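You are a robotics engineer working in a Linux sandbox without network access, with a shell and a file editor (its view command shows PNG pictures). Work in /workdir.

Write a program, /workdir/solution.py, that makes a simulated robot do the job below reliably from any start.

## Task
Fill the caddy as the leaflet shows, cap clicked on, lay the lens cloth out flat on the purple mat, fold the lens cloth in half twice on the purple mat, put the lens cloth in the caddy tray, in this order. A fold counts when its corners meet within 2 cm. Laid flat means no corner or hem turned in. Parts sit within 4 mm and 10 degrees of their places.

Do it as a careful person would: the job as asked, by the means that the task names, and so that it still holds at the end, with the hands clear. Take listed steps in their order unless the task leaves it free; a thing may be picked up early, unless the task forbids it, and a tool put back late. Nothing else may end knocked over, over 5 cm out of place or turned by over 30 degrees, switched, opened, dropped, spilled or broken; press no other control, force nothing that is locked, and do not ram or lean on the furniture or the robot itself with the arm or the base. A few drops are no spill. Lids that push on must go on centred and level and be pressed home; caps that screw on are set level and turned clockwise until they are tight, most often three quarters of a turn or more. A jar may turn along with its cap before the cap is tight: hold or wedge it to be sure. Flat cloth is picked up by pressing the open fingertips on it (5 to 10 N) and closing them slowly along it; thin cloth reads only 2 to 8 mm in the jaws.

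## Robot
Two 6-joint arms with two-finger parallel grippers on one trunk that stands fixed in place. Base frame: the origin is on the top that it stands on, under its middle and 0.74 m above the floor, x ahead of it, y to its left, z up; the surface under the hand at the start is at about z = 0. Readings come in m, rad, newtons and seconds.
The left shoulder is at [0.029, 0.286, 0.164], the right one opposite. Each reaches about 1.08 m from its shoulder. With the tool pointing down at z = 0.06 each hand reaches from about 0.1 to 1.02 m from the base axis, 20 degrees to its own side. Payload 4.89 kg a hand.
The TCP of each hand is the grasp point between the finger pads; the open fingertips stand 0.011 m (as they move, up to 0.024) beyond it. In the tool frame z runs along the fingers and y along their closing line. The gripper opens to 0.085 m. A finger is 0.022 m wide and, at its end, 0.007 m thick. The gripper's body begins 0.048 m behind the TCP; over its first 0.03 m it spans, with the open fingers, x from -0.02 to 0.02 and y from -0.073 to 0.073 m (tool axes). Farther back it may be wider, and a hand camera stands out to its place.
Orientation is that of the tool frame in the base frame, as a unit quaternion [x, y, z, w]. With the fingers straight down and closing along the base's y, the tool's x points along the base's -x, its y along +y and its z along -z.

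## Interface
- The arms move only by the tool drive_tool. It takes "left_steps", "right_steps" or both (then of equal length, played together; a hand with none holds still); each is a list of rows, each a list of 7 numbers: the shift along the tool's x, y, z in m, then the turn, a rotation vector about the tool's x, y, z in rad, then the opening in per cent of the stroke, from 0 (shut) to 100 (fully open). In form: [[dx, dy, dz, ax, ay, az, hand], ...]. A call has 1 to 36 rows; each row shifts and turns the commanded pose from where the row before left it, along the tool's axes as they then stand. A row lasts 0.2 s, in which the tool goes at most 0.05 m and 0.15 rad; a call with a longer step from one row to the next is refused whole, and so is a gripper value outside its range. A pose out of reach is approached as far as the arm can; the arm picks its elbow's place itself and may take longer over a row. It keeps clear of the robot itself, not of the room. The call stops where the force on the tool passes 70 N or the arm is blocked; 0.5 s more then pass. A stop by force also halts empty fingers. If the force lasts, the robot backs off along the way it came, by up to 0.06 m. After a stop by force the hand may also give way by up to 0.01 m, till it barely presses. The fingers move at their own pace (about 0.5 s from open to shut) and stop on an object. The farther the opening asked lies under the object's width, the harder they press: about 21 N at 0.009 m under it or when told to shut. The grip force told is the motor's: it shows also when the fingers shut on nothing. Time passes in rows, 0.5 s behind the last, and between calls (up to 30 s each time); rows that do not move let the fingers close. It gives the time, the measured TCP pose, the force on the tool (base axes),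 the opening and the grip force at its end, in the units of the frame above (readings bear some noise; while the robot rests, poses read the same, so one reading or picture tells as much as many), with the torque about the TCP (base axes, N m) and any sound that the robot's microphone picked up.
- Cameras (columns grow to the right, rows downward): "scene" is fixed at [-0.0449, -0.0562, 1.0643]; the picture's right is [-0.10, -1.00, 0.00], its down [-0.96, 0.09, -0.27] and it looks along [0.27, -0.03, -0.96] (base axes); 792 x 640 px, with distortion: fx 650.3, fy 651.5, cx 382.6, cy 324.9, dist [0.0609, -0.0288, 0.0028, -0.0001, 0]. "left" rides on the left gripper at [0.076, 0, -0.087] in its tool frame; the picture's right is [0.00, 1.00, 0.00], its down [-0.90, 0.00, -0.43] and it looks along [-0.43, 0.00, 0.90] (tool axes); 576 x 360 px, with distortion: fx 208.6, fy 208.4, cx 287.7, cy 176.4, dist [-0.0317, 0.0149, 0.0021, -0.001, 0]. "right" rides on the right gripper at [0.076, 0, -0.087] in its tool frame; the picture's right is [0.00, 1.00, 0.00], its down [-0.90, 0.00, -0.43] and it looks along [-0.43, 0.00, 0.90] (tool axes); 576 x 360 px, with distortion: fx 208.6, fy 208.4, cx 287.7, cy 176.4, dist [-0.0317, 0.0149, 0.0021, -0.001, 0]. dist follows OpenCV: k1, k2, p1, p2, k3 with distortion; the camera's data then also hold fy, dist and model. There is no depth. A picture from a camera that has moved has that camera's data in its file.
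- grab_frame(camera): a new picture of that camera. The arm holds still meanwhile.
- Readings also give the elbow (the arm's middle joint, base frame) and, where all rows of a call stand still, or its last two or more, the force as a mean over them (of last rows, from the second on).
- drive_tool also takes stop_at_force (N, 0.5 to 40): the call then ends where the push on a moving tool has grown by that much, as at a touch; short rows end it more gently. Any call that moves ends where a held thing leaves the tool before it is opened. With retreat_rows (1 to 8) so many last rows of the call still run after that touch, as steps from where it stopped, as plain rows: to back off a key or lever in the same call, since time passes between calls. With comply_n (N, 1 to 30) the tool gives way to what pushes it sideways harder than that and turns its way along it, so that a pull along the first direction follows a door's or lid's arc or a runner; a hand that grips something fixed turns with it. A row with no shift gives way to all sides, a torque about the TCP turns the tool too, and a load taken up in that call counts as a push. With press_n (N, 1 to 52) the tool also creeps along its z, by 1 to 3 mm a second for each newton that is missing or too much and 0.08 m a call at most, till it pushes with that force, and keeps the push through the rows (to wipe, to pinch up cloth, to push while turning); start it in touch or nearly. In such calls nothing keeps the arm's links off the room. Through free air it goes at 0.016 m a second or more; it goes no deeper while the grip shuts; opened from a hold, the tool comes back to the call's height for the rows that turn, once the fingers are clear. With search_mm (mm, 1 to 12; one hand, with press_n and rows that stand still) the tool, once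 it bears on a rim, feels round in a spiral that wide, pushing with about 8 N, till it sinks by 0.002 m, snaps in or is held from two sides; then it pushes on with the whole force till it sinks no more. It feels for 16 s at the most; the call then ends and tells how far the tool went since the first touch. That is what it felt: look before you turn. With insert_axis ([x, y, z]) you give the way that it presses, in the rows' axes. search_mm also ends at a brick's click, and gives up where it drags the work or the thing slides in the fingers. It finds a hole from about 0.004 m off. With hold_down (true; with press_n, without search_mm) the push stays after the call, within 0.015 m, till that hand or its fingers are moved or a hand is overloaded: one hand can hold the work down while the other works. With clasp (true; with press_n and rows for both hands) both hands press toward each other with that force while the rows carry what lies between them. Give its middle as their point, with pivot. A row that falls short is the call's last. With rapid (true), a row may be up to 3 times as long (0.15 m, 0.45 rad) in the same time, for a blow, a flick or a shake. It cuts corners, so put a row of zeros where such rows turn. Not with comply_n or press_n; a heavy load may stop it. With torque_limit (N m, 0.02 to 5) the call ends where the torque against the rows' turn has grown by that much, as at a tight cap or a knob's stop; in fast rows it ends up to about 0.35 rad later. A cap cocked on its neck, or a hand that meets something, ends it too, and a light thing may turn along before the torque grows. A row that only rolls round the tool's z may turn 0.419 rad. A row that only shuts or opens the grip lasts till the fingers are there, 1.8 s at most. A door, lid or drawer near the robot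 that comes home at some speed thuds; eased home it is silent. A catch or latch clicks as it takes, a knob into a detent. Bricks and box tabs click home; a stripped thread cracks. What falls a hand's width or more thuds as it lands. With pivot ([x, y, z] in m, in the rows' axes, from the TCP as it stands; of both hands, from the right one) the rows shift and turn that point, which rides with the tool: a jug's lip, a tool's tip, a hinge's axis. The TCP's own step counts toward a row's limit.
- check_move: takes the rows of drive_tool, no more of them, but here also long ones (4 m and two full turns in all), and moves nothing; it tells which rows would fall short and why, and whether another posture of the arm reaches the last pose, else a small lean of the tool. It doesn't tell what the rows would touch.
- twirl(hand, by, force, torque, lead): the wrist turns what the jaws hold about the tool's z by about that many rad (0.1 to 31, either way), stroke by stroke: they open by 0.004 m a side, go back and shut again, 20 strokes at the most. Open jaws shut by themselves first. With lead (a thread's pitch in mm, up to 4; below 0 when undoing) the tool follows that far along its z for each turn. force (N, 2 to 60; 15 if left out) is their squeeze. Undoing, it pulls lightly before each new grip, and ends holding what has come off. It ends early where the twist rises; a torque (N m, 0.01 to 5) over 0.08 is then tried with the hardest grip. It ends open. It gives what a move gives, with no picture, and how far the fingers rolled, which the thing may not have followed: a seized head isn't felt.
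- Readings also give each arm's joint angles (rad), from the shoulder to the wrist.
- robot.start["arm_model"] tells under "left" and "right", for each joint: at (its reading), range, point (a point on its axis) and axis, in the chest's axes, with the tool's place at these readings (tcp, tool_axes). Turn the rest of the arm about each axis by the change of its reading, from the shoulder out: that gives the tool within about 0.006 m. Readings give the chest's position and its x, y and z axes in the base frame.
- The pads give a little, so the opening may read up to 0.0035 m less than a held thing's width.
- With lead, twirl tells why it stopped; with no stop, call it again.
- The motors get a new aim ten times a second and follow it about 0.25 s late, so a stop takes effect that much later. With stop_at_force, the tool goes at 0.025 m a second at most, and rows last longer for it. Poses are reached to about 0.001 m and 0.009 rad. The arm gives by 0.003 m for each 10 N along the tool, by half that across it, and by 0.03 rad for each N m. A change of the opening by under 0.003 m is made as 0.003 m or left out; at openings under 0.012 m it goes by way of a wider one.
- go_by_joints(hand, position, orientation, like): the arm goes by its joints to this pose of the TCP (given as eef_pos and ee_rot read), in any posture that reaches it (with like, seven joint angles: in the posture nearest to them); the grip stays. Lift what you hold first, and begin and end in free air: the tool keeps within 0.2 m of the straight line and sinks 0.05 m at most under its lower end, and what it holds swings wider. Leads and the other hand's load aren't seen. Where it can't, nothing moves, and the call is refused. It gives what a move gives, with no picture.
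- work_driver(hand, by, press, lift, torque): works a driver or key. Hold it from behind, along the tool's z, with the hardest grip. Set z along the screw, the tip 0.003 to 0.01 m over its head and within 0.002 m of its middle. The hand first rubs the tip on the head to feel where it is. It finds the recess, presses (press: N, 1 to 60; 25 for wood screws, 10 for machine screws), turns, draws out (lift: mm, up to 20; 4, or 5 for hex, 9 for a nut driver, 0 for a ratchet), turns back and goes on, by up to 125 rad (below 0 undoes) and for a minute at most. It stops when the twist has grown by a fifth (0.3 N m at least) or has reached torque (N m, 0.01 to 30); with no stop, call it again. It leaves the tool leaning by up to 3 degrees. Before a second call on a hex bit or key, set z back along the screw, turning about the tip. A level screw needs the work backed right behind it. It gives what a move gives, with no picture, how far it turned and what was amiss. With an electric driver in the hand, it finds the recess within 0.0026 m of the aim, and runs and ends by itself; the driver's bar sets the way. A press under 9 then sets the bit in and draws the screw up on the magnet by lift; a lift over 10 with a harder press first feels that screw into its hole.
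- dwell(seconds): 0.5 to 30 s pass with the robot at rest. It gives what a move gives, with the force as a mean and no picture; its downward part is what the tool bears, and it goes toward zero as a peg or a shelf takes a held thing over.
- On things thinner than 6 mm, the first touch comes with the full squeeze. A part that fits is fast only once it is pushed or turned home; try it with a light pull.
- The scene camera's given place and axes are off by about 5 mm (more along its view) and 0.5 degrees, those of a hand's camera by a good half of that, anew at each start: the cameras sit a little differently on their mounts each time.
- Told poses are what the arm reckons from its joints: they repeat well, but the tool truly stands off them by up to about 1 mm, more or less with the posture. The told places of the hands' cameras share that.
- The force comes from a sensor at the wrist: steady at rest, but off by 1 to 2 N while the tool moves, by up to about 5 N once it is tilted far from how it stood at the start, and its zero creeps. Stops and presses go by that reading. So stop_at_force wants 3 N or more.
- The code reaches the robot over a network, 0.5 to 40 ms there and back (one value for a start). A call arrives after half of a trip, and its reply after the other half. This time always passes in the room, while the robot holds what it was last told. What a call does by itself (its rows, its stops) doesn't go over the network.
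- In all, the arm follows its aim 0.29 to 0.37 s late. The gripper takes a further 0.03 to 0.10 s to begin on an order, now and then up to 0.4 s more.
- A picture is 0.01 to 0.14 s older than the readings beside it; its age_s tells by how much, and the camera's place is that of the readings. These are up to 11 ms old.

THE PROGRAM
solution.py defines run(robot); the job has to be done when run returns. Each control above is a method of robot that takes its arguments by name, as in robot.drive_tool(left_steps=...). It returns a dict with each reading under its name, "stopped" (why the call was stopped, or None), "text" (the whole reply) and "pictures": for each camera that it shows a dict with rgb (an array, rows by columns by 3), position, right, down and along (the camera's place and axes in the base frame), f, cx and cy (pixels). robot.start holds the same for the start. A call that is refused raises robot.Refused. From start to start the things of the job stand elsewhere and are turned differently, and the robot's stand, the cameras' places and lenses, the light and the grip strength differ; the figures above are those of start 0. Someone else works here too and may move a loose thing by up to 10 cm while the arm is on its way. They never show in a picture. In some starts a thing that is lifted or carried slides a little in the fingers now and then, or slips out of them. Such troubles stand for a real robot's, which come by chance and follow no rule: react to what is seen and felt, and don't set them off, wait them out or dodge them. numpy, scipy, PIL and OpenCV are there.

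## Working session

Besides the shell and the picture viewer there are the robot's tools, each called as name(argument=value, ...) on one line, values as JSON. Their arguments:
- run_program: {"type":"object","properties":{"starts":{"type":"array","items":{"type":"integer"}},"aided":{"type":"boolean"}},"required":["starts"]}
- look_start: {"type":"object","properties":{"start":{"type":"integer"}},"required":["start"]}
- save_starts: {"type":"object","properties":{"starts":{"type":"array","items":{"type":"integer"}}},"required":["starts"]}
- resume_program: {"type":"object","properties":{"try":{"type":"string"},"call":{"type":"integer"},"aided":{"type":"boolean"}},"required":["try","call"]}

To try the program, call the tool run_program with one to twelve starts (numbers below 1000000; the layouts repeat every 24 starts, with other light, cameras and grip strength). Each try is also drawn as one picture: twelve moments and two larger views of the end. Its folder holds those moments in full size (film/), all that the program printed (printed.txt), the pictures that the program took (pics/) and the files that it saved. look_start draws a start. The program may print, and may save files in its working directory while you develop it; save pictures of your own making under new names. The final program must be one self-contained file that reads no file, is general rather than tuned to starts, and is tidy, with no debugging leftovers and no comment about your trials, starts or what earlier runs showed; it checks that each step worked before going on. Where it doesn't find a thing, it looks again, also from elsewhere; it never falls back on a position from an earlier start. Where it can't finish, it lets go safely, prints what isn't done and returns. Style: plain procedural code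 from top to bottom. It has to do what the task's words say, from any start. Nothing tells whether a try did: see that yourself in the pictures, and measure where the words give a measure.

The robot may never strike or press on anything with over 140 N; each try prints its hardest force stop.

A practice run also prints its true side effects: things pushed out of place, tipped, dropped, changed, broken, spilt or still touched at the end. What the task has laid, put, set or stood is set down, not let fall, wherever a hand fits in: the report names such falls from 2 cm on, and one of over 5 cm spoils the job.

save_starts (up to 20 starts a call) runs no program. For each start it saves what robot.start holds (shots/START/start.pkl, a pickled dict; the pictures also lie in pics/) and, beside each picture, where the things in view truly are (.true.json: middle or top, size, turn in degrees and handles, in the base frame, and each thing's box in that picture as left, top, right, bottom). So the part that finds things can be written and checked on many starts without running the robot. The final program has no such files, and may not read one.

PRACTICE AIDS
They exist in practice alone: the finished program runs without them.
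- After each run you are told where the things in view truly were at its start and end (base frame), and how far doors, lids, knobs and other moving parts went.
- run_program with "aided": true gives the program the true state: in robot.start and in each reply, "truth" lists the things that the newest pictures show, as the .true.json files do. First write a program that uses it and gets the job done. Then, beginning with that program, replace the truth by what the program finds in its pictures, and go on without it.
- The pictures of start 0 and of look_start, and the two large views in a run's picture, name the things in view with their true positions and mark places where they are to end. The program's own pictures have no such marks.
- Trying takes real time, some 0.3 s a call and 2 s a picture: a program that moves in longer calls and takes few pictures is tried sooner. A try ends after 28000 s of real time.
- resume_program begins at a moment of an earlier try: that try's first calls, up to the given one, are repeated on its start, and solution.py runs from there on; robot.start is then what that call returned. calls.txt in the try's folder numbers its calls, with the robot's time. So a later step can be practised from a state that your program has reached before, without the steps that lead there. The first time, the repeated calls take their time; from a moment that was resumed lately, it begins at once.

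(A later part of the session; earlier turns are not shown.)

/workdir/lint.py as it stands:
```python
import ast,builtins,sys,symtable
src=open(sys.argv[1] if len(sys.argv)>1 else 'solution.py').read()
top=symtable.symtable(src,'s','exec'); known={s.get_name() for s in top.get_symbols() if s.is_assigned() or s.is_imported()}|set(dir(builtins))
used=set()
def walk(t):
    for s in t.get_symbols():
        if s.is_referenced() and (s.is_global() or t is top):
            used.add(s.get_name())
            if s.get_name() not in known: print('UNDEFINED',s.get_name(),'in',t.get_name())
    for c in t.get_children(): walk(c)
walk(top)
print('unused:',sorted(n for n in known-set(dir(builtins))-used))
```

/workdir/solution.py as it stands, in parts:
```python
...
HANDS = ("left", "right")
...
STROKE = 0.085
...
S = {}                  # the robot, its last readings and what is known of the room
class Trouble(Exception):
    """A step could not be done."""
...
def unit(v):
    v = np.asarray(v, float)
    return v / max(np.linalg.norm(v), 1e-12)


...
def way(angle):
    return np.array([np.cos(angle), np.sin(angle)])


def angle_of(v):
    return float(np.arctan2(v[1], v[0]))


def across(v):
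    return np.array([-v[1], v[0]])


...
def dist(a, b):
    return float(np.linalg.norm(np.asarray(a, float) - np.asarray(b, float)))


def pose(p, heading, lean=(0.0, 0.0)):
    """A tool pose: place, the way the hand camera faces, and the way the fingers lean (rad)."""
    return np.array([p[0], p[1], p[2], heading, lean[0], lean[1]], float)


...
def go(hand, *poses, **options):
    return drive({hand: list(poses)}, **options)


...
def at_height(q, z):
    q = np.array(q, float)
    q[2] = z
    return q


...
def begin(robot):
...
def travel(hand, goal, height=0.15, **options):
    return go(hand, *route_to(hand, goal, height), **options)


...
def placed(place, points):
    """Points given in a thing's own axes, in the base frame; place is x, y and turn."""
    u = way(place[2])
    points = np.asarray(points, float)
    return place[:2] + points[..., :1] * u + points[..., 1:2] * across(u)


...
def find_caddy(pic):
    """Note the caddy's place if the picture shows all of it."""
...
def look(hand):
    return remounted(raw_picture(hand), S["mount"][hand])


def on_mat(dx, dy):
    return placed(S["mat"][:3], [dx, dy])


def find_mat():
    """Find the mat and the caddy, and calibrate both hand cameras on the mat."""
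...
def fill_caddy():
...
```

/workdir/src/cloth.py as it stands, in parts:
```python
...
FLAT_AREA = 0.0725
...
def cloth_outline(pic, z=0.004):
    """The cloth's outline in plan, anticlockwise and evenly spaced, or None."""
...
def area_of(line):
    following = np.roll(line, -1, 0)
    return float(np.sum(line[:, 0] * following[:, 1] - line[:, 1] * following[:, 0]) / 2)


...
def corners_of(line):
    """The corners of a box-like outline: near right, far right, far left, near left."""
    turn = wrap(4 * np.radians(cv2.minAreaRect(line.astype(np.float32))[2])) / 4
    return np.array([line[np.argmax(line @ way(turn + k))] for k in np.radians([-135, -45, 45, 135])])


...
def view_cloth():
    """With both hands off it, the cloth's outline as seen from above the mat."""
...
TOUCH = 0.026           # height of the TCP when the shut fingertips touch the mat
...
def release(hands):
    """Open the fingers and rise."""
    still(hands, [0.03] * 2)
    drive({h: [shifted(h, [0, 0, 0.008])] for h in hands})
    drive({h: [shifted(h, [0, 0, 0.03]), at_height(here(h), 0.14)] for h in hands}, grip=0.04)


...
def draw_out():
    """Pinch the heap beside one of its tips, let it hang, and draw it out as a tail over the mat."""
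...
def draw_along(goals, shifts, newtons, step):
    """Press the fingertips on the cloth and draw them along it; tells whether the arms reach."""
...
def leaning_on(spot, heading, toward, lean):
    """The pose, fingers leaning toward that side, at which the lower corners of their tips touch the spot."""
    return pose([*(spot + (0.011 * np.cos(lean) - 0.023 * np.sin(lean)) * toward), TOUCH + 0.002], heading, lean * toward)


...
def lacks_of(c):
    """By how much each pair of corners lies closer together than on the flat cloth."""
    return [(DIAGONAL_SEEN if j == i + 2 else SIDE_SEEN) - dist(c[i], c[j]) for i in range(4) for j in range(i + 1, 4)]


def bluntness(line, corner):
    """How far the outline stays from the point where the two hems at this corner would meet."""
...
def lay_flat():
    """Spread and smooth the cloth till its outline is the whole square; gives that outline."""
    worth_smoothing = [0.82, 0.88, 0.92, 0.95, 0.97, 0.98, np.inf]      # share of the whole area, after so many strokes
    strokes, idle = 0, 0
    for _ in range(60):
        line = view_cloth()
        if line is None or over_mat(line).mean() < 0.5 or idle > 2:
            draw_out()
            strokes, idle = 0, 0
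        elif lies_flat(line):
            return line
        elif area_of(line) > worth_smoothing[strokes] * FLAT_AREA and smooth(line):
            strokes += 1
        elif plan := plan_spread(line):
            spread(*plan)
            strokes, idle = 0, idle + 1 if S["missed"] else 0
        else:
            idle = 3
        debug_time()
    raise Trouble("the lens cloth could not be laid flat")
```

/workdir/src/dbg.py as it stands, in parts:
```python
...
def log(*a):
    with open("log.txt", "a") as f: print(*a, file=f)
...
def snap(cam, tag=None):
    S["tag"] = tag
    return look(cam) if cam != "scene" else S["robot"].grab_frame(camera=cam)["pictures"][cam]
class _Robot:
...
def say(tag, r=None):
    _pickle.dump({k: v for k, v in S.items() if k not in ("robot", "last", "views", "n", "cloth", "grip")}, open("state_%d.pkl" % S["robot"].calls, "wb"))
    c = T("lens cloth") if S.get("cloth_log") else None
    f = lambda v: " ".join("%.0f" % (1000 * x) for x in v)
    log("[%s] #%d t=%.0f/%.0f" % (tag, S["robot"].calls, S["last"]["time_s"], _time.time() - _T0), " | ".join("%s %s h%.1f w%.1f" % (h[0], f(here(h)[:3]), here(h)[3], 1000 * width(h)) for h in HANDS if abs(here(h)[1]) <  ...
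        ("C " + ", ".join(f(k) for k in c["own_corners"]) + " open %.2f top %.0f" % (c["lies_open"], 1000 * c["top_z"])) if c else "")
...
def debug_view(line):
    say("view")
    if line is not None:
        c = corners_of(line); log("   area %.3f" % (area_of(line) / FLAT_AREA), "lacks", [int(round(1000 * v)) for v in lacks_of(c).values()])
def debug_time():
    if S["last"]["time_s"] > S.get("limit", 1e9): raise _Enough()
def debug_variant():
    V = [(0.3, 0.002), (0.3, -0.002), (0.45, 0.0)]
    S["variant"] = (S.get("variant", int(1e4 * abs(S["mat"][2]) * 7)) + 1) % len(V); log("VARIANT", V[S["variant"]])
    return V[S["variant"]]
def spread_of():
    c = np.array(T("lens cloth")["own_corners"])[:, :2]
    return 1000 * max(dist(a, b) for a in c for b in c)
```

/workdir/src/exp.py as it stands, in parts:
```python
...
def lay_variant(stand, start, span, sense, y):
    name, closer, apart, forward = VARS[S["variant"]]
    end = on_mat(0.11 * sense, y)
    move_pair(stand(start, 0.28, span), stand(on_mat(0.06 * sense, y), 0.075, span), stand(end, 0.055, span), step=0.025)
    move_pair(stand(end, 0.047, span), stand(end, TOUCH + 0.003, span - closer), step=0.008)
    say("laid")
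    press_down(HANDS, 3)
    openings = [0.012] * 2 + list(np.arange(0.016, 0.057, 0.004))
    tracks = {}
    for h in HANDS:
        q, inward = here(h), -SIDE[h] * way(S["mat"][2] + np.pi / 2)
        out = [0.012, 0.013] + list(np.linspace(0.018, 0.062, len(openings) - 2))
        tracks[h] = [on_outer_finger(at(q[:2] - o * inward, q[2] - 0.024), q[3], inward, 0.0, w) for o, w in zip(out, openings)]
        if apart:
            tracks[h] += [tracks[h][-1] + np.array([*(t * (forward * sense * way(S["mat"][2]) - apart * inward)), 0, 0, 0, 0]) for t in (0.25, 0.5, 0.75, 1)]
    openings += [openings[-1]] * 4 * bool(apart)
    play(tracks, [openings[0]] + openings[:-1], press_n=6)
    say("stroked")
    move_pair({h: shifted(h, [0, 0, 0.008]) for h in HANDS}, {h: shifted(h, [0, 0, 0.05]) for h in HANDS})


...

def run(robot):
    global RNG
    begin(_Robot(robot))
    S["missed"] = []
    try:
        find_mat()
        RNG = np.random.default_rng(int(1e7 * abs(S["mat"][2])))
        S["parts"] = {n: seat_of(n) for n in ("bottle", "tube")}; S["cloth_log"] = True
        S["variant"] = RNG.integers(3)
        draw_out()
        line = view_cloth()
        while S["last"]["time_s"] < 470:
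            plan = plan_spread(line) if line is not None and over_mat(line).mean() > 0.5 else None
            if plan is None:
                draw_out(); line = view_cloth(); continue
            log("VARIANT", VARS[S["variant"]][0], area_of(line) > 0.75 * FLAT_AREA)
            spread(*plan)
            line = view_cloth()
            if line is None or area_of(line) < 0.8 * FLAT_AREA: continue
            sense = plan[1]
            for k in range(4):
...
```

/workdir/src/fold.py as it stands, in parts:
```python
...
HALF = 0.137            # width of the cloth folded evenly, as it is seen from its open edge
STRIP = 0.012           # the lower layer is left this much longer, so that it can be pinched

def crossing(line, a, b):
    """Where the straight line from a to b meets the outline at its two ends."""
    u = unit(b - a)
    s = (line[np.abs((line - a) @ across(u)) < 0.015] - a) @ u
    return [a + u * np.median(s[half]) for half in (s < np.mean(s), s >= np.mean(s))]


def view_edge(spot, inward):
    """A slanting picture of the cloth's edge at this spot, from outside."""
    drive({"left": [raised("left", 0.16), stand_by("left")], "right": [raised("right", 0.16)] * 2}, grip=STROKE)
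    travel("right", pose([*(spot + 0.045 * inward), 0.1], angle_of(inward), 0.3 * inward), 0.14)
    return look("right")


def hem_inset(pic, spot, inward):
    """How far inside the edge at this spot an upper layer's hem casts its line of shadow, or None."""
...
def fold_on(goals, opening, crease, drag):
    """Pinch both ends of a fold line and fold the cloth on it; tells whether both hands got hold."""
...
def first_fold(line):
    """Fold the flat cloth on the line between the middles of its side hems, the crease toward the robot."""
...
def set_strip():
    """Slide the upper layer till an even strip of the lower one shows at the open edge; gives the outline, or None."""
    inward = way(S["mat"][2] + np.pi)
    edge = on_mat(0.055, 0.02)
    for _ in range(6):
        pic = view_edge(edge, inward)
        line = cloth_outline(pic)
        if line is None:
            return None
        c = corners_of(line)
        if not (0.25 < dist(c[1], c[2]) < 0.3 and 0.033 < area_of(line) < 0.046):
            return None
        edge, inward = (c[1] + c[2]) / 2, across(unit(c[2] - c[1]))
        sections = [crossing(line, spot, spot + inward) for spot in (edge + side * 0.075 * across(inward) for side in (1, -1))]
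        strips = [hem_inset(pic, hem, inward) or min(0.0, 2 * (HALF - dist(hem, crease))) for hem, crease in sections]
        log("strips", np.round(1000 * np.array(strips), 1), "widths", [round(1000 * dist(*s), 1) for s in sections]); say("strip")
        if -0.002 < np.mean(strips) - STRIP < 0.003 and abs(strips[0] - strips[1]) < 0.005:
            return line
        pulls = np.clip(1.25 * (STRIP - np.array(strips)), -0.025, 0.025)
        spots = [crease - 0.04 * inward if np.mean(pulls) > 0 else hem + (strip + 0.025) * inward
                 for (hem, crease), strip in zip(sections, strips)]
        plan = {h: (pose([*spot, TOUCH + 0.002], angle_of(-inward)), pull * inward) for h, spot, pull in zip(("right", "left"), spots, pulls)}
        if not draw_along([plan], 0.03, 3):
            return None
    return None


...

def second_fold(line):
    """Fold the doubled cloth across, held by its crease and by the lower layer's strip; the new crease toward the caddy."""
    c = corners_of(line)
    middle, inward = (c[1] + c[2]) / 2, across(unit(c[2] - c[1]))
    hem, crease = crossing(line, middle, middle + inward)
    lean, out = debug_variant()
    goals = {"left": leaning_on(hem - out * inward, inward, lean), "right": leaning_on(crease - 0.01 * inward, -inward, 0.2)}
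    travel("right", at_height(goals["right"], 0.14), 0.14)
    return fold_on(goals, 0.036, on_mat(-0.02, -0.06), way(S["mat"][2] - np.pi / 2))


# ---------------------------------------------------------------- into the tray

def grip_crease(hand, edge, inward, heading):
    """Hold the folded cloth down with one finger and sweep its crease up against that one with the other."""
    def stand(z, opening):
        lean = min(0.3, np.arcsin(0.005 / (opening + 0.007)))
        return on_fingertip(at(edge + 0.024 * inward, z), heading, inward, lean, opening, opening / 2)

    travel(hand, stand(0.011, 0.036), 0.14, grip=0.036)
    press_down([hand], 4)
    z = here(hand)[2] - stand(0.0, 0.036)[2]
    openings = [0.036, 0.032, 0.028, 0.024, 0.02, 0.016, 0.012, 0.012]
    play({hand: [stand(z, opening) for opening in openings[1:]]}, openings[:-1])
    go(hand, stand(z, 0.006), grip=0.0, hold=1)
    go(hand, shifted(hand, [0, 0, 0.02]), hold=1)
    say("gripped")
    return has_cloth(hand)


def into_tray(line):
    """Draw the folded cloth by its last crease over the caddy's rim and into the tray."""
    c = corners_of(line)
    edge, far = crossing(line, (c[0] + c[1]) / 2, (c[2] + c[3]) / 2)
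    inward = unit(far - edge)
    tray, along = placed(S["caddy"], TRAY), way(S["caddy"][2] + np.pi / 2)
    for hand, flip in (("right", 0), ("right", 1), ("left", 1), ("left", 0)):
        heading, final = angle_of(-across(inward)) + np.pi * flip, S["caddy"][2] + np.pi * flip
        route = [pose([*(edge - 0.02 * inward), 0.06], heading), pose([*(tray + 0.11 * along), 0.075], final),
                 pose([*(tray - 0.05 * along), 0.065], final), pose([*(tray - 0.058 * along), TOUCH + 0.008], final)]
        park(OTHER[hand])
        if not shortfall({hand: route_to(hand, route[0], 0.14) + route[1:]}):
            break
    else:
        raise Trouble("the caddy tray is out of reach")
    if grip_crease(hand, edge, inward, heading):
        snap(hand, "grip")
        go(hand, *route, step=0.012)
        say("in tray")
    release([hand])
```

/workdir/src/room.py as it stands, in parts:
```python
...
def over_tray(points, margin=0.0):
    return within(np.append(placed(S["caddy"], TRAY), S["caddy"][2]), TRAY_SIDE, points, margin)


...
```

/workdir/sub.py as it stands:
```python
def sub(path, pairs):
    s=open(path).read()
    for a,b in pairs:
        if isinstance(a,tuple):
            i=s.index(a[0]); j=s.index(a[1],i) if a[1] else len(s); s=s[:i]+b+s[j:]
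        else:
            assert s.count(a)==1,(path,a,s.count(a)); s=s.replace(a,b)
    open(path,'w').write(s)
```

```bash
cd /workdir && python3 - <<'E'
from sub import sub
sub('src/cloth.py',[('[0.82, 0.88, 0.92, 0.95, 0.97, 0.98, np.inf]','[0.82, 0.86, 0.9, 0.93, 0.96, 0.97, np.inf]')])
sub('src/fold.py',[
('STRIP = 0.012           #','STRIP = 0.009           #'),
('''    say("laid")
    release(HANDS)
''','''    say("laid")
    release(HANDS)
    S["trail"] = -drag
'''),
(('        strips = [hem_inset','def second_fold'),'''        strips = [hem_inset(pic, hem, inward) or (0.0 if dist(hem, crease) < HALF + 0.006 else 2 * (HALF - dist(hem, crease)))
                  for hem, crease in sections]
        log("strips", np.round(1000 * np.array(strips), 1), "widths", [round(1000 * dist(*s), 1) for s in sections]); say("strip")
        if abs(np.mean(strips) - STRIP) < 0.002 and abs(strips[0] - strips[1]) < 0.005:
            return line
        pulls = np.clip(STRIP - np.array(strips), -0.025, 0.025)
        spots = [crease - 0.04 * inward if np.mean(pulls) > 0 else hem + (strip + 0.025) * inward
                 for (hem, crease), strip in zip(sections, strips)]
        goals = {h: pose([*spot, TOUCH + 0.002], angle_of(-inward)) for h, spot in zip(("right", "left"), spots)}
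        if not draw_along(goals, {h: pull * inward for h, pull in zip(goals, pulls)}, 3, 0.004):
            return None
    return None


'''),
(('def second_fold','# ---------------------------------------------------------------- into the tray'),'''def second_fold(line):
    """Fold the doubled cloth across, held by its crease and by the lower layer's strip; the new crease toward the caddy."""
    above = view_cloth()
    if above is None:
        return False
    c = corners_of(above)
    inward = across(unit(c[2] - c[1]))
    spine = [np.mean(crossing(above, spot, spot + across(inward)), axis=0)
             for spot in (c[1] + c[2]) / 2 + np.arange(0.02, 0.12, 0.015)[:, None] * inward]
    hem, crease = crossing(line, np.mean(spine[:4], axis=0), np.mean(spine[3:], axis=0))
    log("spine", np.round(1000 * np.array(spine)[:, 1], 1), np.round(1000 * hem, 1), np.round(1000 * crease, 1))
    inward = unit(crease - hem)
    goals = {"left": leaning_on(hem, angle_of(inward), inward, 0.45),
             "right": leaning_on(crease - 0.01 * inward, angle_of(-inward), -inward, 0.2)}
    travel("right", at_height(goals["right"], 0.14), 0.14)
    return fold_on(goals, 0.036, on_mat(-0.02, -0.06), way(S["mat"][2] - np.pi / 2))


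def folded_well():
    line = view_cloth()
    if line is None:
        return None
    c = corners_of(line)
    go("right", pose([*(line.mean(0) + [0.05, 0.0]), 0.14], 0.0)); snap("right", "top")
    u, v = way(S["mat"][2] + np.pi), way(S["mat"][2] - np.pi / 2)
    S["tag"] = "sideX"; view_edge(c[2] + 0.03 * v, u)
    S["tag"] = "sideD"; view_edge(c[2], unit(u + v))
    S["tag"] = "sideY"; view_edge(c[2] + 0.03 * u, v)
    say("quarter"); log("SPREAD %.1f" % spread_of())
    return line if spread_of() < 19 else None


'''),
('''    release([hand])
''','''    release([hand])


def in_tray():
    """Whether all of the cloth lies in the caddy's tray, still folded."""
    travel("right", pose([*placed(S["caddy"], [0.03, 0.0]), 0.2], S["caddy"][2]), 0.2, grip=STROKE)
    pic = look("right")
    find_caddy(pic, 0.25)
    line = cloth_outline(pic, 0.012)
    say("tray"); log("SPREAD %.1f" % spread_of(), None if line is None else (over_tray(line).mean(), area_of(line) / FLAT_AREA))
    return line is not None and over_tray(line, -0.003).all()


def stow_cloth():
    """Lay the cloth flat, fold it twice and put it in the tray; a fold that comes out badly is begun anew."""
    draw_out()
    for _ in range(10):
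        line = lay_flat()
        if not first_fold(line) or (line := set_strip()) is None:
            continue
        if second_fold(line) and (line := folded_well()) is not None:
            into_tray(line)
            if in_tray():
                return
            draw_out()
        debug_time()
    raise Trouble("the lens cloth could not be folded and put in the tray")
''')])
sub('src/dbg.py',[('lacks_of(c).values()]','lacks_of(c)], "blunt", [int(1000 * bluntness(line, k)) for k in c]'),(('def debug_variant','def spread_of'),'')])
open('src/exp.py','w').write('''def run(robot):
    begin(_Robot(robot))
    S["limit"] = 700
    try:
        find_mat()
        fill_caddy()
        S["cloth_log"] = True
        stow_cloth()
        print("DONE %.0f" % S["last"]["time_s"])
    except (Trouble, _Enough) as e:
        log("TROUBLE", e); print("TROUBLE", e)
    say("end")
''')
E
./build.sh && python3 lint.py; grep -n "def cloth_outline" -A4 solution.py
```

```text
UNDEFINED _STATE in restore
UNDEFINED _CALL0 in restore
unused: ['restore', 'run']
992:def cloth_outline(pic, z=0.004):
993-    """The cloth's outline in plan, anticlockwise and evenly spaced, or None."""
994-    grid = plan_grid(on_mat(-0.08, 0.0), (0.42, 0.5), 0.001)
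995-    mask = largest(from_above(pic, cv2.GaussianBlur(yellow(pic), (0, 0), 0.7), grid, z) > 0.5)
996-    if mask.sum() < 2000:
```

run_program(starts=[48,50,51,52,54,55,57,58,59,60,62,65], aided=true)

```text
start 48: the program ran to its end; ended at 230 s after 145 calls; force stops 0; side effects: none; picture: runs/037_start48/film.png
truly, at the start (base frame, m): swab tube middle [0.405, 0.244, 0.036], turned -176.0 degrees; mist bottle middle [0.513, 0.146, 0.05], turned 71.0 degrees; mist bottle cap middle [0.371, 0.2, 0.013], turned 46.0 degrees; lens cloth middle [0.011, 0.238, 0.018], its own corners [[0.106, 0.191, 0.001], [0.103, 0.261, 0.008], [-0.064, 0.255, 0.001], [-0.033, 0.135, 0.001]], 28% lying open; purple mat top [0.33, -0.04, 0.002], turned -90.0 degrees; caddy tray top [0.272, -0.332, 0.004], turned -90.0 degrees; leaflet middle [0.592, -0.363, 0.133], turned -90.0 degrees; thumb nut middle [0.435, 0.44, 0.009], turned -90.0 degrees; cleaning caddy middle [0.3, -0.332, 0.01], turned -90.0 degrees; top pad middle [0.37, 0.415, 0.006], turned -90.0 degrees; thumb nut middle [0.435, 0.492, 0.009], turned -90.0 degrees
truly, at the end (base frame, m): dust brush middle [0.395, -0.333, 0.022], turned -90.0 degrees; swab tube middle [0.395, -0.407, 0.04], turned 137.0 degrees; mist bottle middle [0.395, -0.257, 0.054], turned 27.0 degrees; mist bottle cap middle [0.362, 0.062, 0.014], turned -87.0 degrees; lens cloth middle [0.011, 0.238, 0.018], its own corners [[0.106, 0.191, 0.001], [0.103, 0.261, 0.008], [-0.064, 0.255, 0.001], [-0.033, 0.135, 0.001]], 28% lying open; purple mat top [0.33, -0.04, 0.002], turned -90.0 degrees; caddy tray top [0.272, -0.332, 0.004], turned -90.0 degrees; top pad middle [0.37, 0.415, 0.006], turned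 -90.0 degrees; thumb nut middle [0.435, 0.44, 0.009], turned -90.0 degrees; pressure plate middle [0.245, 0.43, 0.02], turned -90.0 degrees; cleaning caddy middle [0.3, -0.332, 0.01], turned -90.0 degrees
TROUBLE the cap could not be put in its place

start 50: the program ran to its end; ended at 705 s after 389 calls; force stops 0; side effects: none; picture: runs/037_start50/film.png
truly, at the start (base frame, m): dust brush middle [0.478, 0.125, 0.007], turned -103.0 degrees; swab tube middle [0.363, 0.123, 0.036], turned -16.0 degrees; mist bottle middle [0.304, 0.132, 0.05], turned -145.0 degrees; mist bottle cap middle [0.121, 0.098, 0.013], turned -102.0 degrees; lens cloth middle [0.107, 0.122, 0.018], its own corners [[0.199, 0.079, 0.02], [0.19, 0.163, 0.011], [0.039, 0.117, 0.001], [0.062, 0.02, 0.001]], 25% lying open; purple mat top [0.38, -0.09, 0.002], turned -90.0 degrees; caddy tray top [0.322, -0.382, 0.004], turned -90.0 degrees; leaflet middle [0.647, -0.423, 0.133], turned -89.0 degrees; cleaning caddy middle [0.35, -0.382, 0.01], turned -90.0 degrees; thumb nut middle [0.485, 0.39, 0.009], turned -90.0 degrees; top pad middle [0.42, 0.365, 0.006], turned -90.0 degrees; thumb nut middle [0.485, 0.442, 0.009], turned -90.0 degrees; pressure plate middle [0.295, 0.38, 0.02], turned -90.0 degrees
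truly, at the end (base frame, m): dust brush middle [0.445, -0.383, 0.022], turned -90.0 degrees; swab tube middle [0.445, -0.457, 0.04], turned -32.0 degrees; mist bottle middle [0.445, -0.307, 0.054], turned 155.0 degrees; mist bottle cap middle [0.445, -0.307, 0.094], turned -144.0 degrees; lens cloth middle [0.363, -0.083, 0.007], its own corners [[0.23, 0.053, 0.008], [0.231, -0.176, 0.003], [0.482, -0.162, 0.008], [0.499, 0.041, 0.01]], 85% lying open; purple mat top [0.38, -0.09, 0.002], turned -90.0 degrees; caddy tray top [0.322, -0.382, 0.004], turned -90.0 degrees; cleaning caddy middle [0.35, -0.382, 0.01], turned -90.0 degrees; leaflet middle [0.647, -0.423, 0.133], turned -89.0 degrees; top pad middle [0.42, 0.365, 0.006], turned -90.0 degrees; thumb nut middle [0.485, 0.39, 0.009], turned -90.0 degrees; pressure plate middle [0.295, 0.38, 0.02], turned -90.0 degrees; thumb nut middle [0.485, 0.442, 0.009], turned -90.0 degrees
TROUBLE

start 51: the program ran to its end; ended at 563 s after 308 calls; force stops 0; side effects: none; picture: runs/037_start51/film.png
truly, at the start (base frame, m): dust brush middle [0.438, 0.175, 0.007], turned -121.0 degrees; swab tube middle [0.224, 0.145, 0.036], turned 155.0 degrees; mist bottle middle [0.3, 0.14, 0.05], turned 97.0 degrees; mist bottle cap middle [0.162, 0.276, 0.013], turned -120.0 degrees; lens cloth middle [0.086, 0.16, 0.017], its own corners [[0.177, 0.115, 0.001], [0.164, 0.2, 0.015], [0.027, 0.153, 0.001], [0.049, 0.06, 0.001]], 26% lying open; caddy tray top [0.322, -0.382, 0.004], turned -90.0 degrees; leaflet middle [0.645, -0.45, 0.133], turned -90.0 degrees; thumb nut middle [0.485, 0.39, 0.009], turned -90.0 degrees; cleaning caddy middle [0.35, -0.382, 0.01], turned -90.0 degrees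; thumb nut middle [0.485, 0.442, 0.009], turned -90.0 degrees; top pad middle [0.42, 0.365, 0.006], turned -90.0 degrees; leaflet middle [0.637, 0.58, 0.133], turned -90.0 degrees; thumb nut middle [0.485, 0.494, 0.009], turned -90.0 degrees; thumb nut middle [0.485, 0.546, 0.009], turned -90.0 degrees; new screen middle [0.42, 0.508, 0.01], turned -90.0 degrees
truly, at the end (base frame, m): dust brush middle [0.444, -0.384, 0.022], turned -90.0 degrees; swab tube middle [0.444, -0.458, 0.04], turned 110.0 degrees; mist bottle middle [0.444, -0.308, 0.054], turned 37.0 degrees; mist bottle cap middle [0.444, -0.308, 0.094], turned 170.0 degrees; lens cloth middle [0.324, -0.377, 0.008], its own corners [[0.39, -0.322, 0.005], [0.385, -0.311, 0.017], [0.389, -0.308, 0.021], [0.387, -0.319, 0.017]], 26% lying open; purple mat top [0.38, -0.09, 0.002], turned -90.0 degrees; caddy tray top [0.322, -0.382, 0.004], turned -90.0 degrees; cleaning caddy middle [0.35, -0.382, 0.01], turned -90.0 degrees; leaflet middle [0.645, -0.45, 0.133], turned -90.0 degrees
DONE 563

start 52: the program ran to its end; ended at 928 s after 448 calls; force stops 2, the hardest at 70 N; side effects: none; picture: runs/037_start52/film.png
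truly, at the start (base frame, m): dust brush middle [0.309, 0.276, 0.007], turned -20.0 degrees; swab tube middle [0.421, 0.169, 0.036], turned 30.0 degrees; mist bottle middle [0.323, 0.207, 0.05], turned 117.0 degrees; lens cloth middle [0.071, 0.216, 0.016], its own corners [[0.171, 0.173, 0.001], [0.157, 0.248, 0.02], [0.004, 0.217, 0.001], [0.045, 0.117, 0.001]], 27% lying open; purple mat top [0.33, -0.04, 0.002], turned -90.0 degrees; caddy tray top [0.272, -0.332, 0.004], turned -90.0 degrees; leaflet middle [0.586, -0.383, 0.133], turned -92.0 degrees; cleaning caddy middle [0.3, -0.332, 0.01], turned -90.0 degrees; thumb nut middle [0.435, 0.44, 0.009], turned -90.0 degrees; top pad middle [0.37, 0.415, 0.006], turned -90.0 degrees; thumb nut middle [0.435, 0.492, 0.009], turned -90.0 degrees
truly, at the end (base frame, m): dust brush middle [0.394, -0.335, 0.022], turned -91.0 degrees; swab tube middle [0.394, -0.407, 0.04], turned -12.0 degrees; mist bottle middle [0.396, -0.258, 0.054], turned 57.0 degrees; mist bottle cap middle [0.396, -0.258, 0.094], turned -27.0 degrees; lens cloth middle [0.295, -0.057, 0.016], its own corners [[0.336, -0.094, 0.007], [0.255, 0.046, 0.013], [0.346, 0.058, 0.003], [0.339, -0.031, 0.028]], 32% lying open; purple mat top [0.33, -0.04, 0.002], turned -90.0 degrees; caddy tray top [0.272, -0.332, 0.004], turned -91.0 degrees; cleaning caddy middle [0.3, -0.332, 0.01], turned -91.0 degrees; thumb nut middle [0.435, 0.492, 0.009], turned -90.0 degrees; pressure plate middle [0.245, 0.43, 0.02], turned -90.0 degrees; leaflet middle [0.586, -0.383, 0.133], turned -92.0 degrees; thumb nut middle [0.435, 0.544, 0.009], turned -90.0 degrees; new screen middle [0.37, 0.558, 0.01], turned -90.0 degrees; thumb nut middle [0.435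, 0.596, 0.009], turned -90.0 degrees; leaflet middle [0.587, 0.63, 0.133], turned -90.0 degrees; press base middle [0.25, 0.63, 0.035], turned -90.0 degrees
TROUBLE

start 54: the program ran to its end; ended at 744 s after 388 calls; force stops 0; side effects: none; picture: runs/037_start54/film.png
truly, at the start (base frame, m): dust brush middle [0.539, 0.212, 0.007], turned -102.0 degrees; swab tube middle [0.483, 0.207, 0.036], turned -60.0 degrees; mist bottle middle [0.309, 0.202, 0.05], turned 23.0 degrees; mist bottle cap middle [0.393, 0.299, 0.013], turned -31.0 degrees; lens cloth middle [-0.072, 0.27, -0.01], its own corners [[0.031, 0.206, 0.001], [0.033, 0.289, 0.017], [-0.089, 0.296, -0.059], [-0.085, 0.285, -0.116]], 25% lying open; purple mat top [0.33, -0.04, 0.002], turned -90.0 degrees; caddy tray top [0.272, -0.332, 0.004], turned -90.0 degrees; leaflet middle [0.596, -0.41, 0.133], turned -92.0 degrees; thumb nut middle [0.435, 0.44, 0.009], turned -90.0 degrees; top pad middle [0.37, 0.415, 0.006], turned -90.0 degrees; thumb nut middle [0.435, 0.492, 0.009], turned -90.0 degrees; cleaning caddy middle [0.3, -0.332, 0.01], turned -90.0 degrees; thumb nut middle [0.435, 0.544, 0.009], turned -90.0 degrees; leaflet middle [0.587, 0.63, 0.133], turned -90.0 degrees; pressure plate middle [0.245, 0.43, 0.02], turned -90.0 degrees; new screen middle [0.37, 0.558, 0.01], turned -90.0 degrees
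truly, at the end (base frame, m): dust brush middle [0.395, -0.333, 0.022], turned -90.0 degrees; swab tube middle [0.394, -0.406, 0.04], turned -105.0 degrees; mist bottle middle [0.394, -0.257, 0.054], turned -42.0 degrees; mist bottle cap middle [0.394, -0.257, 0.094], turned -121.0 degrees; lens cloth middle [0.34, -0.039, 0.007], its own corners [[0.453, -0.111, 0.013], [0.473, 0.08, 0.003], [0.202, 0.088, 0.005], [0.219, -0.135, 0.003]], 79% lying open; purple mat top [0.33, -0.04, 0.002], turned -90.0 degrees; caddy tray top [0.272, -0.332, 0.004], turned -90.0 degrees; cleaning caddy middle [0.3, -0.332, 0.01], turned -90.0 degrees; pressure plate middle [0.245, 0.43, 0.02], turned -90.0 degrees; top pad middle [0.37, 0.415, 0.006], turned -90.0 degrees; thumb nut middle [0.435, 0.44, 0.009], turned -90.0 degrees
TROUBLE

start 55: the program ran to its end; ended at 545 s after 271 calls; force stops 0; side effects: none; picture: runs/037_start55/film.png
truly, at the start (base frame, m): dust brush middle [0.336, 0.219, 0.007], turned 73.0 degrees; swab tube middle [0.362, 0.296, 0.036], turned -179.0 degrees; mist bottle middle [0.514, 0.205, 0.05], turned 80.0 degrees; mist bottle cap middle [0.201, 0.287, 0.013], turned -64.0 degrees; lens cloth middle [0.127, 0.214, 0.018], its own corners [[0.221, 0.205, 0.003], [0.188, 0.278, 0.009], [0.057, 0.189, 0.001], [0.146, 0.104, 0.001]], 25% lying open; purple mat top [0.38, 0.01, 0.002], turned -90.0 degrees; caddy tray top [0.322, -0.282, 0.004], turned -90.0 degrees; leaflet middle [0.643, -0.336, 0.133], turned -91.0 degrees; top pad middle [0.42, 0.465, 0.006], turned -90.0 degrees; thumb nut middle [0.485, 0.49, 0.009], turned -90.0 degrees; cleaning caddy middle [0.35, -0.282, 0.01], turned -90.0 degrees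; thumb nut middle [0.485, 0.542, 0.009], turned -90.0 degrees; pressure plate middle [0.295, 0.48, 0.02], turned -90.0 degrees; thumb nut middle [0.485, 0.594, 0.009], turned -90.0 degrees; new screen middle [0.42, 0.608, 0.01], turned -90.0 degrees
truly, at the end (base frame, m): dust brush middle [0.443, -0.283, 0.022], turned -90.0 degrees; swab tube middle [0.443, -0.356, 0.04], turned 123.0 degrees; mist bottle middle [0.443, -0.206, 0.054], turned 28.0 degrees; mist bottle cap middle [0.443, -0.206, 0.094], turned -140.0 degrees; lens cloth middle [0.322, -0.275, 0.01], its own corners [[0.387, -0.219, 0.005], [0.376, -0.216, 0.01], [0.39, -0.205, 0.005], [0.384, -0.203, 0.005]], 27% lying open; purple mat top [0.38, 0.01, 0.002], turned -90.0 degrees; caddy tray top [0.321, -0.281, 0.004], turned -90.0 degrees; cleaning caddy middle [0.349, -0.282, 0.01], turned -90.0 degrees; leaflet middle [0.643, -0.336, 0.133], turned -91.0 degrees
DONE 544

start 57: the program ran to its end; ended at 705 s after 368 calls; force stops 0; side effects: none; picture: runs/037_start57/film.png
truly, at the start (base frame, m): dust brush middle [0.32, 0.191, 0.007], turned -134.0 degrees; swab tube middle [0.441, 0.166, 0.036], turned 24.0 degrees; mist bottle middle [0.535, 0.232, 0.05], turned -176.0 degrees; mist bottle cap middle [0.071, 0.152, 0.013], turned -24.0 degrees; lens cloth middle [0.031, 0.221, 0.018], its own corners [[0.107, 0.161, 0.018], [0.112, 0.244, 0.013], [-0.046, 0.241, 0.001], [-0.029, 0.13, 0.001]], 24% lying open; purple mat top [0.33, -0.04, 0.002], turned -90.0 degrees; caddy tray top [0.272, -0.332, 0.004], turned -90.0 degrees; leaflet middle [0.594, -0.387, 0.133], turned -92.0 degrees; cleaning caddy middle [0.3, -0.332, 0.01], turned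 -90.0 degrees; thumb nut middle [0.435, 0.44, 0.009], turned -90.0 degrees; top pad middle [0.37, 0.415, 0.006], turned -90.0 degrees; thumb nut middle [0.435, 0.492, 0.009], turned -90.0 degrees
truly, at the end (base frame, m): dust brush middle [0.395, -0.333, 0.022], turned -90.0 degrees; swab tube middle [0.395, -0.407, 0.04], turned -21.0 degrees; mist bottle middle [0.395, -0.256, 0.054], turned 139.0 degrees; mist bottle cap middle [0.395, -0.256, 0.094], turned -99.0 degrees; lens cloth middle [0.343, -0.024, 0.004], its own corners [[0.207, -0.162, 0.004], [0.479, -0.164, 0.003], [0.48, 0.113, 0.003], [0.21, 0.107, 0.003]], 99% lying open; purple mat top [0.33, -0.04, 0.002], turned -90.0 degrees; caddy tray top [0.272, -0.332, 0.004], turned -90.0 degrees; cleaning caddy middle [0.3, -0.332, 0.01], turned -90.0 degrees; leaflet middle [0.594, -0.387, 0.133], turned -92.0 degrees; top pad middle [0.37, 0.415, 0.006], turned -90.0 degrees; thumb nut middle [0.435, 0.44, 0.009], turned -90.0 degrees; thumb nut middle [0.435, 0.492, 0.009], turned -90.0 degrees; thumb nut middle [0.435, 0.544, 0.009], turned -90.0 degrees
TROUBLE

start 58: the program ran to its end; ended at 621 s after 303 calls; force stops 0; side effects: none; picture: runs/037_start58/film.png
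truly, at the start (base frame, m): dust brush middle [0.615, 0.185, 0.007], turned 131.0 degrees; swab tube middle [0.32, 0.305, 0.036], turned 143.0 degrees; mist bottle middle [0.422, 0.206, 0.05], turned 79.0 degrees; mist bottle cap middle [0.176, 0.265, 0.013], turned -167.0 degrees; lens cloth middle [0.047, 0.225, 0.019], its own corners [[0.138, 0.199, 0.004], [0.121, 0.267, 0.007], [-0.015, 0.2, 0.001], [0.035, 0.121, 0.001]], 24% lying open; purple mat top [0.38, 0.01, 0.002], turned -90.0 degrees; caddy tray top [0.322, -0.282, 0.004], turned -90.0 degrees; thumb nut middle [0.485, 0.49, 0.009], turned -90.0 degrees; top pad middle [0.42, 0.465, 0.006], turned -90.0 degrees; leaflet middle [0.634, -0.342, 0.133], turned -93.0 degrees; thumb nut middle [0.485, 0.542, 0.009], turned -90.0 degrees; thumb nut middle [0.485, 0.594, 0.009], turned -90.0 degrees; pressure plate middle [0.295, 0.48, 0.02], turned -90.0 degrees; cleaning caddy middle [0.35, -0.282, 0.01], turned -90.0 degrees; new screen middle [0.42, 0.608, 0.01], turned -90.0 degrees; thumb nut middle [0.485, 0.646, 0.009], turned -90.0 degrees
truly, at the end (base frame, m): dust brush middle [0.442, -0.281, 0.022], turned -90.0 degrees; swab tube middle [0.443, -0.355, 0.04], turned 84.0 degrees; mist bottle middle [0.444, -0.206, 0.054], turned 82.0 degrees; mist bottle cap middle [0.444, -0.206, 0.094], turned 119.0 degrees; lens cloth middle [0.325, -0.279, 0.01], its own corners [[0.387, -0.221, 0.014], [0.387, -0.211, 0.019], [0.39, -0.211, 0.01], [0.388, -0.221, 0.005]], 26% lying open; purple mat top [0.38, 0.01, 0.002], turned -90.0 degrees; caddy tray top [0.322, -0.282, 0.004], turned -90.0 degrees; cleaning caddy middle [0.35, -0.282, 0.01], turned -90.0 degrees; leaflet middle [0.634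, -0.342, 0.133], turned -93.0 degrees
DONE 621

start 59: the program ran to its end; ended at 458 s after 242 calls; force stops 0; side effects: none; picture: runs/037_start59/film.png
truly, at the start (base frame, m): dust brush middle [0.457, 0.355, 0.007], turned 176.0 degrees; swab tube middle [0.519, 0.26, 0.036], turned 152.0 degrees; mist bottle middle [0.195, 0.179, 0.05], turned 149.0 degrees; mist bottle cap middle [0.273, 0.329, 0.013], turned 88.0 degrees; lens cloth middle [0.026, 0.221, 0.019], its own corners [[0.116, 0.212, 0.012], [0.082, 0.288, 0.013], [-0.025, 0.19, 0.002], [0.034, 0.11, 0.001]], 23% lying open; purple mat top [0.38, 0.01, 0.002], turned -90.0 degrees; thumb nut middle [0.485, 0.49, 0.009], turned -90.0 degrees; leaflet middle [0.633, -0.324, 0.133], turned -95.0 degrees; leaflet middle [0.637, 0.68, 0.133], turned -90.0 degrees; thumb nut middle [0.485, 0.542, 0.009], turned -90.0 degrees; top pad middle [0.42, 0.465, 0.006], turned -90.0 degrees; thumb nut middle [0.485, 0.594, 0.009], turned -90.0 degrees; thumb nut middle [0.485, 0.646, 0.009], turned -90.0 degrees; cleaning caddy middle [0.35, -0.282, 0.01], turned -90.0 degrees; new screen middle [0.42, 0.608, 0.01], turned -90.0 degrees
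truly, at the end (base frame, m): dust brush middle [0.443, -0.284, 0.022], turned -90.0 degrees; swab tube middle [0.445, -0.358, 0.04], turned 98.0 degrees; mist bottle middle [0.445, -0.207, 0.054], turned 89.0 degrees; mist bottle cap middle [0.445, -0.207, 0.094], turned 30.0 degrees; lens cloth middle [0.323, -0.29, 0.009], its own corners [[0.387, -0.23, 0.005], [0.389, -0.224, 0.007], [0.388, -0.22, 0.008], [0.383, -0.23, 0.012]], 27% lying open; purple mat top [0.38, 0.01, 0.002], turned -90.0 degrees; caddy tray top [0.322, -0.282, 0.004], turned -90.0 degrees; cleaning caddy middle [0.35, -0.282, 0.01], turned -90.0 degrees; leaflet middle [0.633, -0.324, 0.133], turned -95.0 degrees
DONE 458

start 60: the program ran to its end; ended at 674 s after 343 calls; force stops 0; side effects: none; picture: runs/037_start60/film.png
truly, at the start (base frame, m): dust brush middle [0.33, 0.215, 0.007], turned -163.0 degrees; swab tube middle [0.353, 0.292, 0.036], turned -127.0 degrees; mist bottle middle [0.603, 0.243, 0.05], turned 133.0 degrees; mist bottle cap middle [0.247, 0.24, 0.013], turned 25.0 degrees; lens cloth middle [0.089, 0.232, 0.018], its own corners [[0.174, 0.18, 0.001], [0.178, 0.26, 0.011], [0.015, 0.239, 0.001], [0.046, 0.127, 0.001]], 27% lying open; purple mat top [0.38, 0.01, 0.002], turned -90.0 degrees; caddy tray top [0.322, -0.282, 0.004], turned -90.0 degrees; leaflet middle [0.632, -0.279, 0.133], turned -96.0 degrees; cleaning caddy middle [0.35, -0.282, 0.01], turned -90.0 degrees; thumb nut middle [0.485, 0.49, 0.009], turned -90.0 degrees; thumb nut middle [0.485, 0.542, 0.009], turned -90.0 degrees; leaflet middle [0.637, 0.68, 0.133], turned -90.0 degrees; top pad middle [0.42, 0.465, 0.006], turned -90.0 degrees; thumb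 nut middle [0.485, 0.594, 0.009], turned -90.0 degrees
truly, at the end (base frame, m): dust brush middle [0.444, -0.283, 0.022], turned -90.0 degrees; swab tube middle [0.442, -0.357, 0.04], turned 174.0 degrees; mist bottle middle [0.444, -0.208, 0.054], turned 90.0 degrees; mist bottle cap middle [0.444, -0.208, 0.094], turned -44.0 degrees; lens cloth middle [0.321, -0.283, 0.01], its own corners [[0.387, -0.22, 0.02], [0.387, -0.217, 0.005], [0.388, -0.227, 0.005], [0.372, -0.227, 0.024]], 27% lying open; purple mat top [0.38, 0.01, 0.002], turned -90.0 degrees; caddy tray top [0.321, -0.282, 0.004], turned -90.0 degrees; cleaning caddy middle [0.349, -0.283, 0.01], turned -90.0 degrees; leaflet middle [0.632, -0.279, 0.133], turned -96.0 degrees
DONE 674

start 62: the program ran to its end; ended at 741 s after 375 calls; force stops 0; side effects: none; picture: runs/037_start62/film.png
truly, at the start (base frame, m): dust brush middle [0.596, 0.21, 0.007], turned -48.0 degrees; swab tube middle [0.493, 0.319, 0.036], turned -45.0 degrees; mist bottle middle [0.253, 0.234, 0.05], turned 33.0 degrees; mist bottle cap middle [0.133, 0.2, 0.013], turned -106.0 degrees; lens cloth middle [0.111, 0.238, 0.02], its own corners [[0.222, 0.218, 0.026], [0.196, 0.265, 0.008], [0.026, 0.241, 0.001], [0.078, 0.131, 0.001]], 27% lying open; caddy tray top [0.322, -0.282, 0.004], turned -90.0 degrees; leaflet middle [0.65, -0.339, 0.133], turned -90.0 degrees; cleaning caddy middle [0.35, -0.282, 0.01], turned -90.0 degrees; thumb nut middle [0.485, 0.49, 0.009], turned -90.0 degrees; thumb nut middle [0.485, 0.542, 0.009], turned -90.0 degrees; top pad middle [0.42, 0.465, 0.006], turned -90.0 degrees; leaflet middle [0.637, 0.68, 0.133], turned -90.0 degrees; thumb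 nut middle [0.485, 0.594, 0.009], turned -90.0 degrees; thumb nut middle [0.485, 0.646, 0.009], turned -90.0 degrees; new screen middle [0.42, 0.608, 0.01], turned -90.0 degrees; pressure plate middle [0.295, 0.48, 0.02], turned -90.0 degrees
truly, at the end (base frame, m): dust brush middle [0.446, -0.283, 0.022], turned -89.0 degrees; swab tube middle [0.446, -0.355, 0.04], turned -83.0 degrees; mist bottle middle [0.445, -0.205, 0.054], turned -26.0 degrees; mist bottle cap middle [0.445, -0.205, 0.094], turned 150.0 degrees; lens cloth middle [0.374, 0.013, 0.008], its own corners [[0.498, -0.121, 0.004], [0.507, 0.131, 0.003], [0.28, 0.129, 0.003], [0.255, -0.082, 0.015]], 86% lying open; caddy tray top [0.324, -0.283, 0.004], turned -89.0 degrees; cleaning caddy middle [0.352, -0.283, 0.01], turned -89.0 degrees; leaflet middle [0.65, -0.339, 0.133], turned -90.0 degrees; top pad middle [0.42, 0.465, 0.006], turned -90.0 degrees; thumb nut middle [0.485, 0.49, 0.009], turned -90.0 degrees; pressure plate middle [0.295, 0.48, 0.02], turned -90.0 degrees; thumb nut middle [0.485, 0.542, 0.009], turned -90.0 degrees
TROUBLE

start 65: the program ran to its end; ended at 705 s after 358 calls; force stops 0; side effects: none; picture: runs/037_start65/film.png
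truly, at the start (base frame, m): dust brush middle [0.565, 0.151, 0.007], turned -51.0 degrees; swab tube middle [0.405, 0.281, 0.036], turned -73.0 degrees; mist bottle middle [0.174, 0.226, 0.05], turned 38.0 degrees; mist bottle cap middle [0.44, 0.205, 0.013], turned 45.0 degrees; lens cloth middle [0.029, 0.215, 0.017], its own corners [[0.114, 0.168, 0.001], [0.117, 0.242, 0.011], [-0.047, 0.228, 0.001], [-0.005, 0.111, 0.001]], 27% lying open; purple mat top [0.33, -0.04, 0.002], turned -90.0 degrees; caddy tray top [0.272, -0.332, 0.004], turned -90.0 degrees; leaflet middle [0.595, -0.4, 0.133], turned -90.0 degrees; cleaning caddy middle [0.3, -0.332, 0.01], turned -90.0 degrees; thumb nut middle [0.435, 0.44, 0.009], turned -90.0 degrees; top pad middle [0.37, 0.415, 0.006], turned -90.0 degrees; thumb nut middle [0.435, 0.492, 0.009], turned -90.0 degrees
truly, at the end (base frame, m): dust brush middle [0.39, -0.331, 0.022], turned -91.0 degrees; swab tube middle [0.39, -0.405, 0.04], turned -130.0 degrees; mist bottle middle [0.392, -0.255, 0.054], turned -36.0 degrees; mist bottle cap middle [0.392, -0.255, 0.094], turned -3.0 degrees; lens cloth middle [0.345, -0.028, 0.004], its own corners [[0.202, 0.101, 0.003], [0.217, -0.166, 0.003], [0.476, -0.156, 0.019], [0.478, 0.115, 0.005]], 99% lying open; purple mat top [0.33, -0.04, 0.002], turned -90.0 degrees; caddy tray top [0.268, -0.33, 0.004], turned -90.0 degrees; cleaning caddy middle [0.296, -0.33, 0.01], turned -90.0 degrees; leaflet middle [0.595, -0.4, 0.133], turned -90.0 degrees; top pad middle [0.37, 0.415, 0.006], turned -90.0 degrees; thumb nut middle [0.435, 0.44, 0.009], turned -90.0 degrees; pressure plate middle [0.245, 0.43, 0.02], turned -90.0 degrees; thumb nut middle [0.435,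 0.492, 0.009], turned -90.0 degrees; thumb nut middle [0.435, 0.544, 0.009], turned -90.0 degrees
TROUBLE
```

```bash
cd /workdir; cat > st.py <<'E'
import sys,glob,re
for d in sorted(glob.glob(f'runs/{sys.argv[1]}_*'),key=lambda f:int(f.split('start')[-1].split('_')[0])):
    out=[]; t=0
    for l in open(d+'/log.txt'):
        m=re.search(r' t=(\d+)',l); t=m[1] if m else t
        if l.startswith('sits cap'): out.append(f'cap@{t}')
        elif l.startswith('   area'): out.append(l.split()[1][1:4] if l.split()[1][0]=='0' else l.split()[1][:4])
        elif l.startswith('[taut'): out.append('|')
        elif l.startswith('[held'): out.append(f'FOLD@{t}')
        elif l.startswith('strips'): out.append('s'+re.sub(r'\s+',',',re.search(r'\[\s*(.*?)\s*\]',l)[1]).join('()'))
        elif l.startswith('SPREAD'): out.append('<'+l.split()[1]+'>')
        elif l.startswith('[gripped'): out.append('TRAY')
        elif 'STOP' in l and '70' in l[:120] and 'force' in l: out.append('!70')
        elif l.startswith('TROUBLE'): out.append(l.strip())
    print(d.split('start')[-1]+':',' '.join(out),f'end@{t}')
E
python3 st.py 037
```

```text
48: TROUBLE the cap could not be put in its place end@230
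50: cap@219 .26 | .27 | .31 | .35 | .38 | .65 | .84 .89 | .87 .90 | .87 .91 | .84 | .80 | TROUBLE end@705
51: cap@118 .22 | .47 | .82 .90 .94 .99 1.00 .98 .99 | .93 .99 1.01 1.01 FOLD@435 s(0.,0.) s(7.5,6.5) .50 FOLD@497 .25 <10.2> TRAY <14.0> end@563
52: cap@142 .24 | .39 | .82 | .94 1.00 FOLD@326 s(0.,0.) s(7.,8.5) .49 FOLD@388 .24 <12.4> TRAY <14.8> !70 .17 .17 .50 | .61 | .88 .96 .99 FOLD@708 s(0.,0.) s(7.,6.5) s(8.5,8.) .49 FOLD@793 .24 <16.8> TRAY <15.3> !70 TROUBLE end@928
54: cap@159 .30 | .76 | .89 .96 1.00 1.00 FOLD@344 s(0.,0.) s(7.,7.5) .50 FOLD@410 .25 <22.4> .25 .25 .22 | .42 | .64 | .81 | .77 | .77 | TROUBLE end@744
55: cap@156 .46 | .74 | .92 .99 | .96 1.00 FOLD@387 s(0.,0.) s(6.5,6.) s(7.5,7.5) .49 FOLD@474 .24 <18.0> TRAY <17.8> end@544
57: cap@118 .31 | .32 | .53 | .78 | .88 | .88 .93 | .82 | .76 | .88 | .88 .91 .94 .94 .97 .93 | .91 .97 .96 TROUBLE end@705
58: cap@210 .32 | .35 | .40 | .81 | .82 | .89 .97 1.00 FOLD@488 s(0.,0.) s(7.,7.5) .49 FOLD@554 .24 <11.2> TRAY <10.4> end@621
59: cap@124 .27 | .38 | .68 | .93 .98 1.02 FOLD@318 s(0.,0.) s(7.,7.) .50 FOLD@389 .25 <13.0> TRAY <11.2> end@458
60: cap@151 .28 | .37 | .50 | .85 .87 | .82 | .92 | .87 | .90 .97 .99 .99 1.00 FOLD@550 s(0.,0.) s(8.,7.5) .50 FOLD@607 .24 <17.3> TRAY <18.0> end@674
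62: cap@270 .34 | .42 | .45 | .83 .87 | .87 | .71 | .94 .97 .99 .97 .98 .95 | .82 | TROUBLE end@741
65: cap@153 .27 | .37 | .72 | .81 | .74 | .75 | .90 | .92 .95 .98 .99 .95 | .87 .87 | .93 .99 .97 TROUBLE end@705
```

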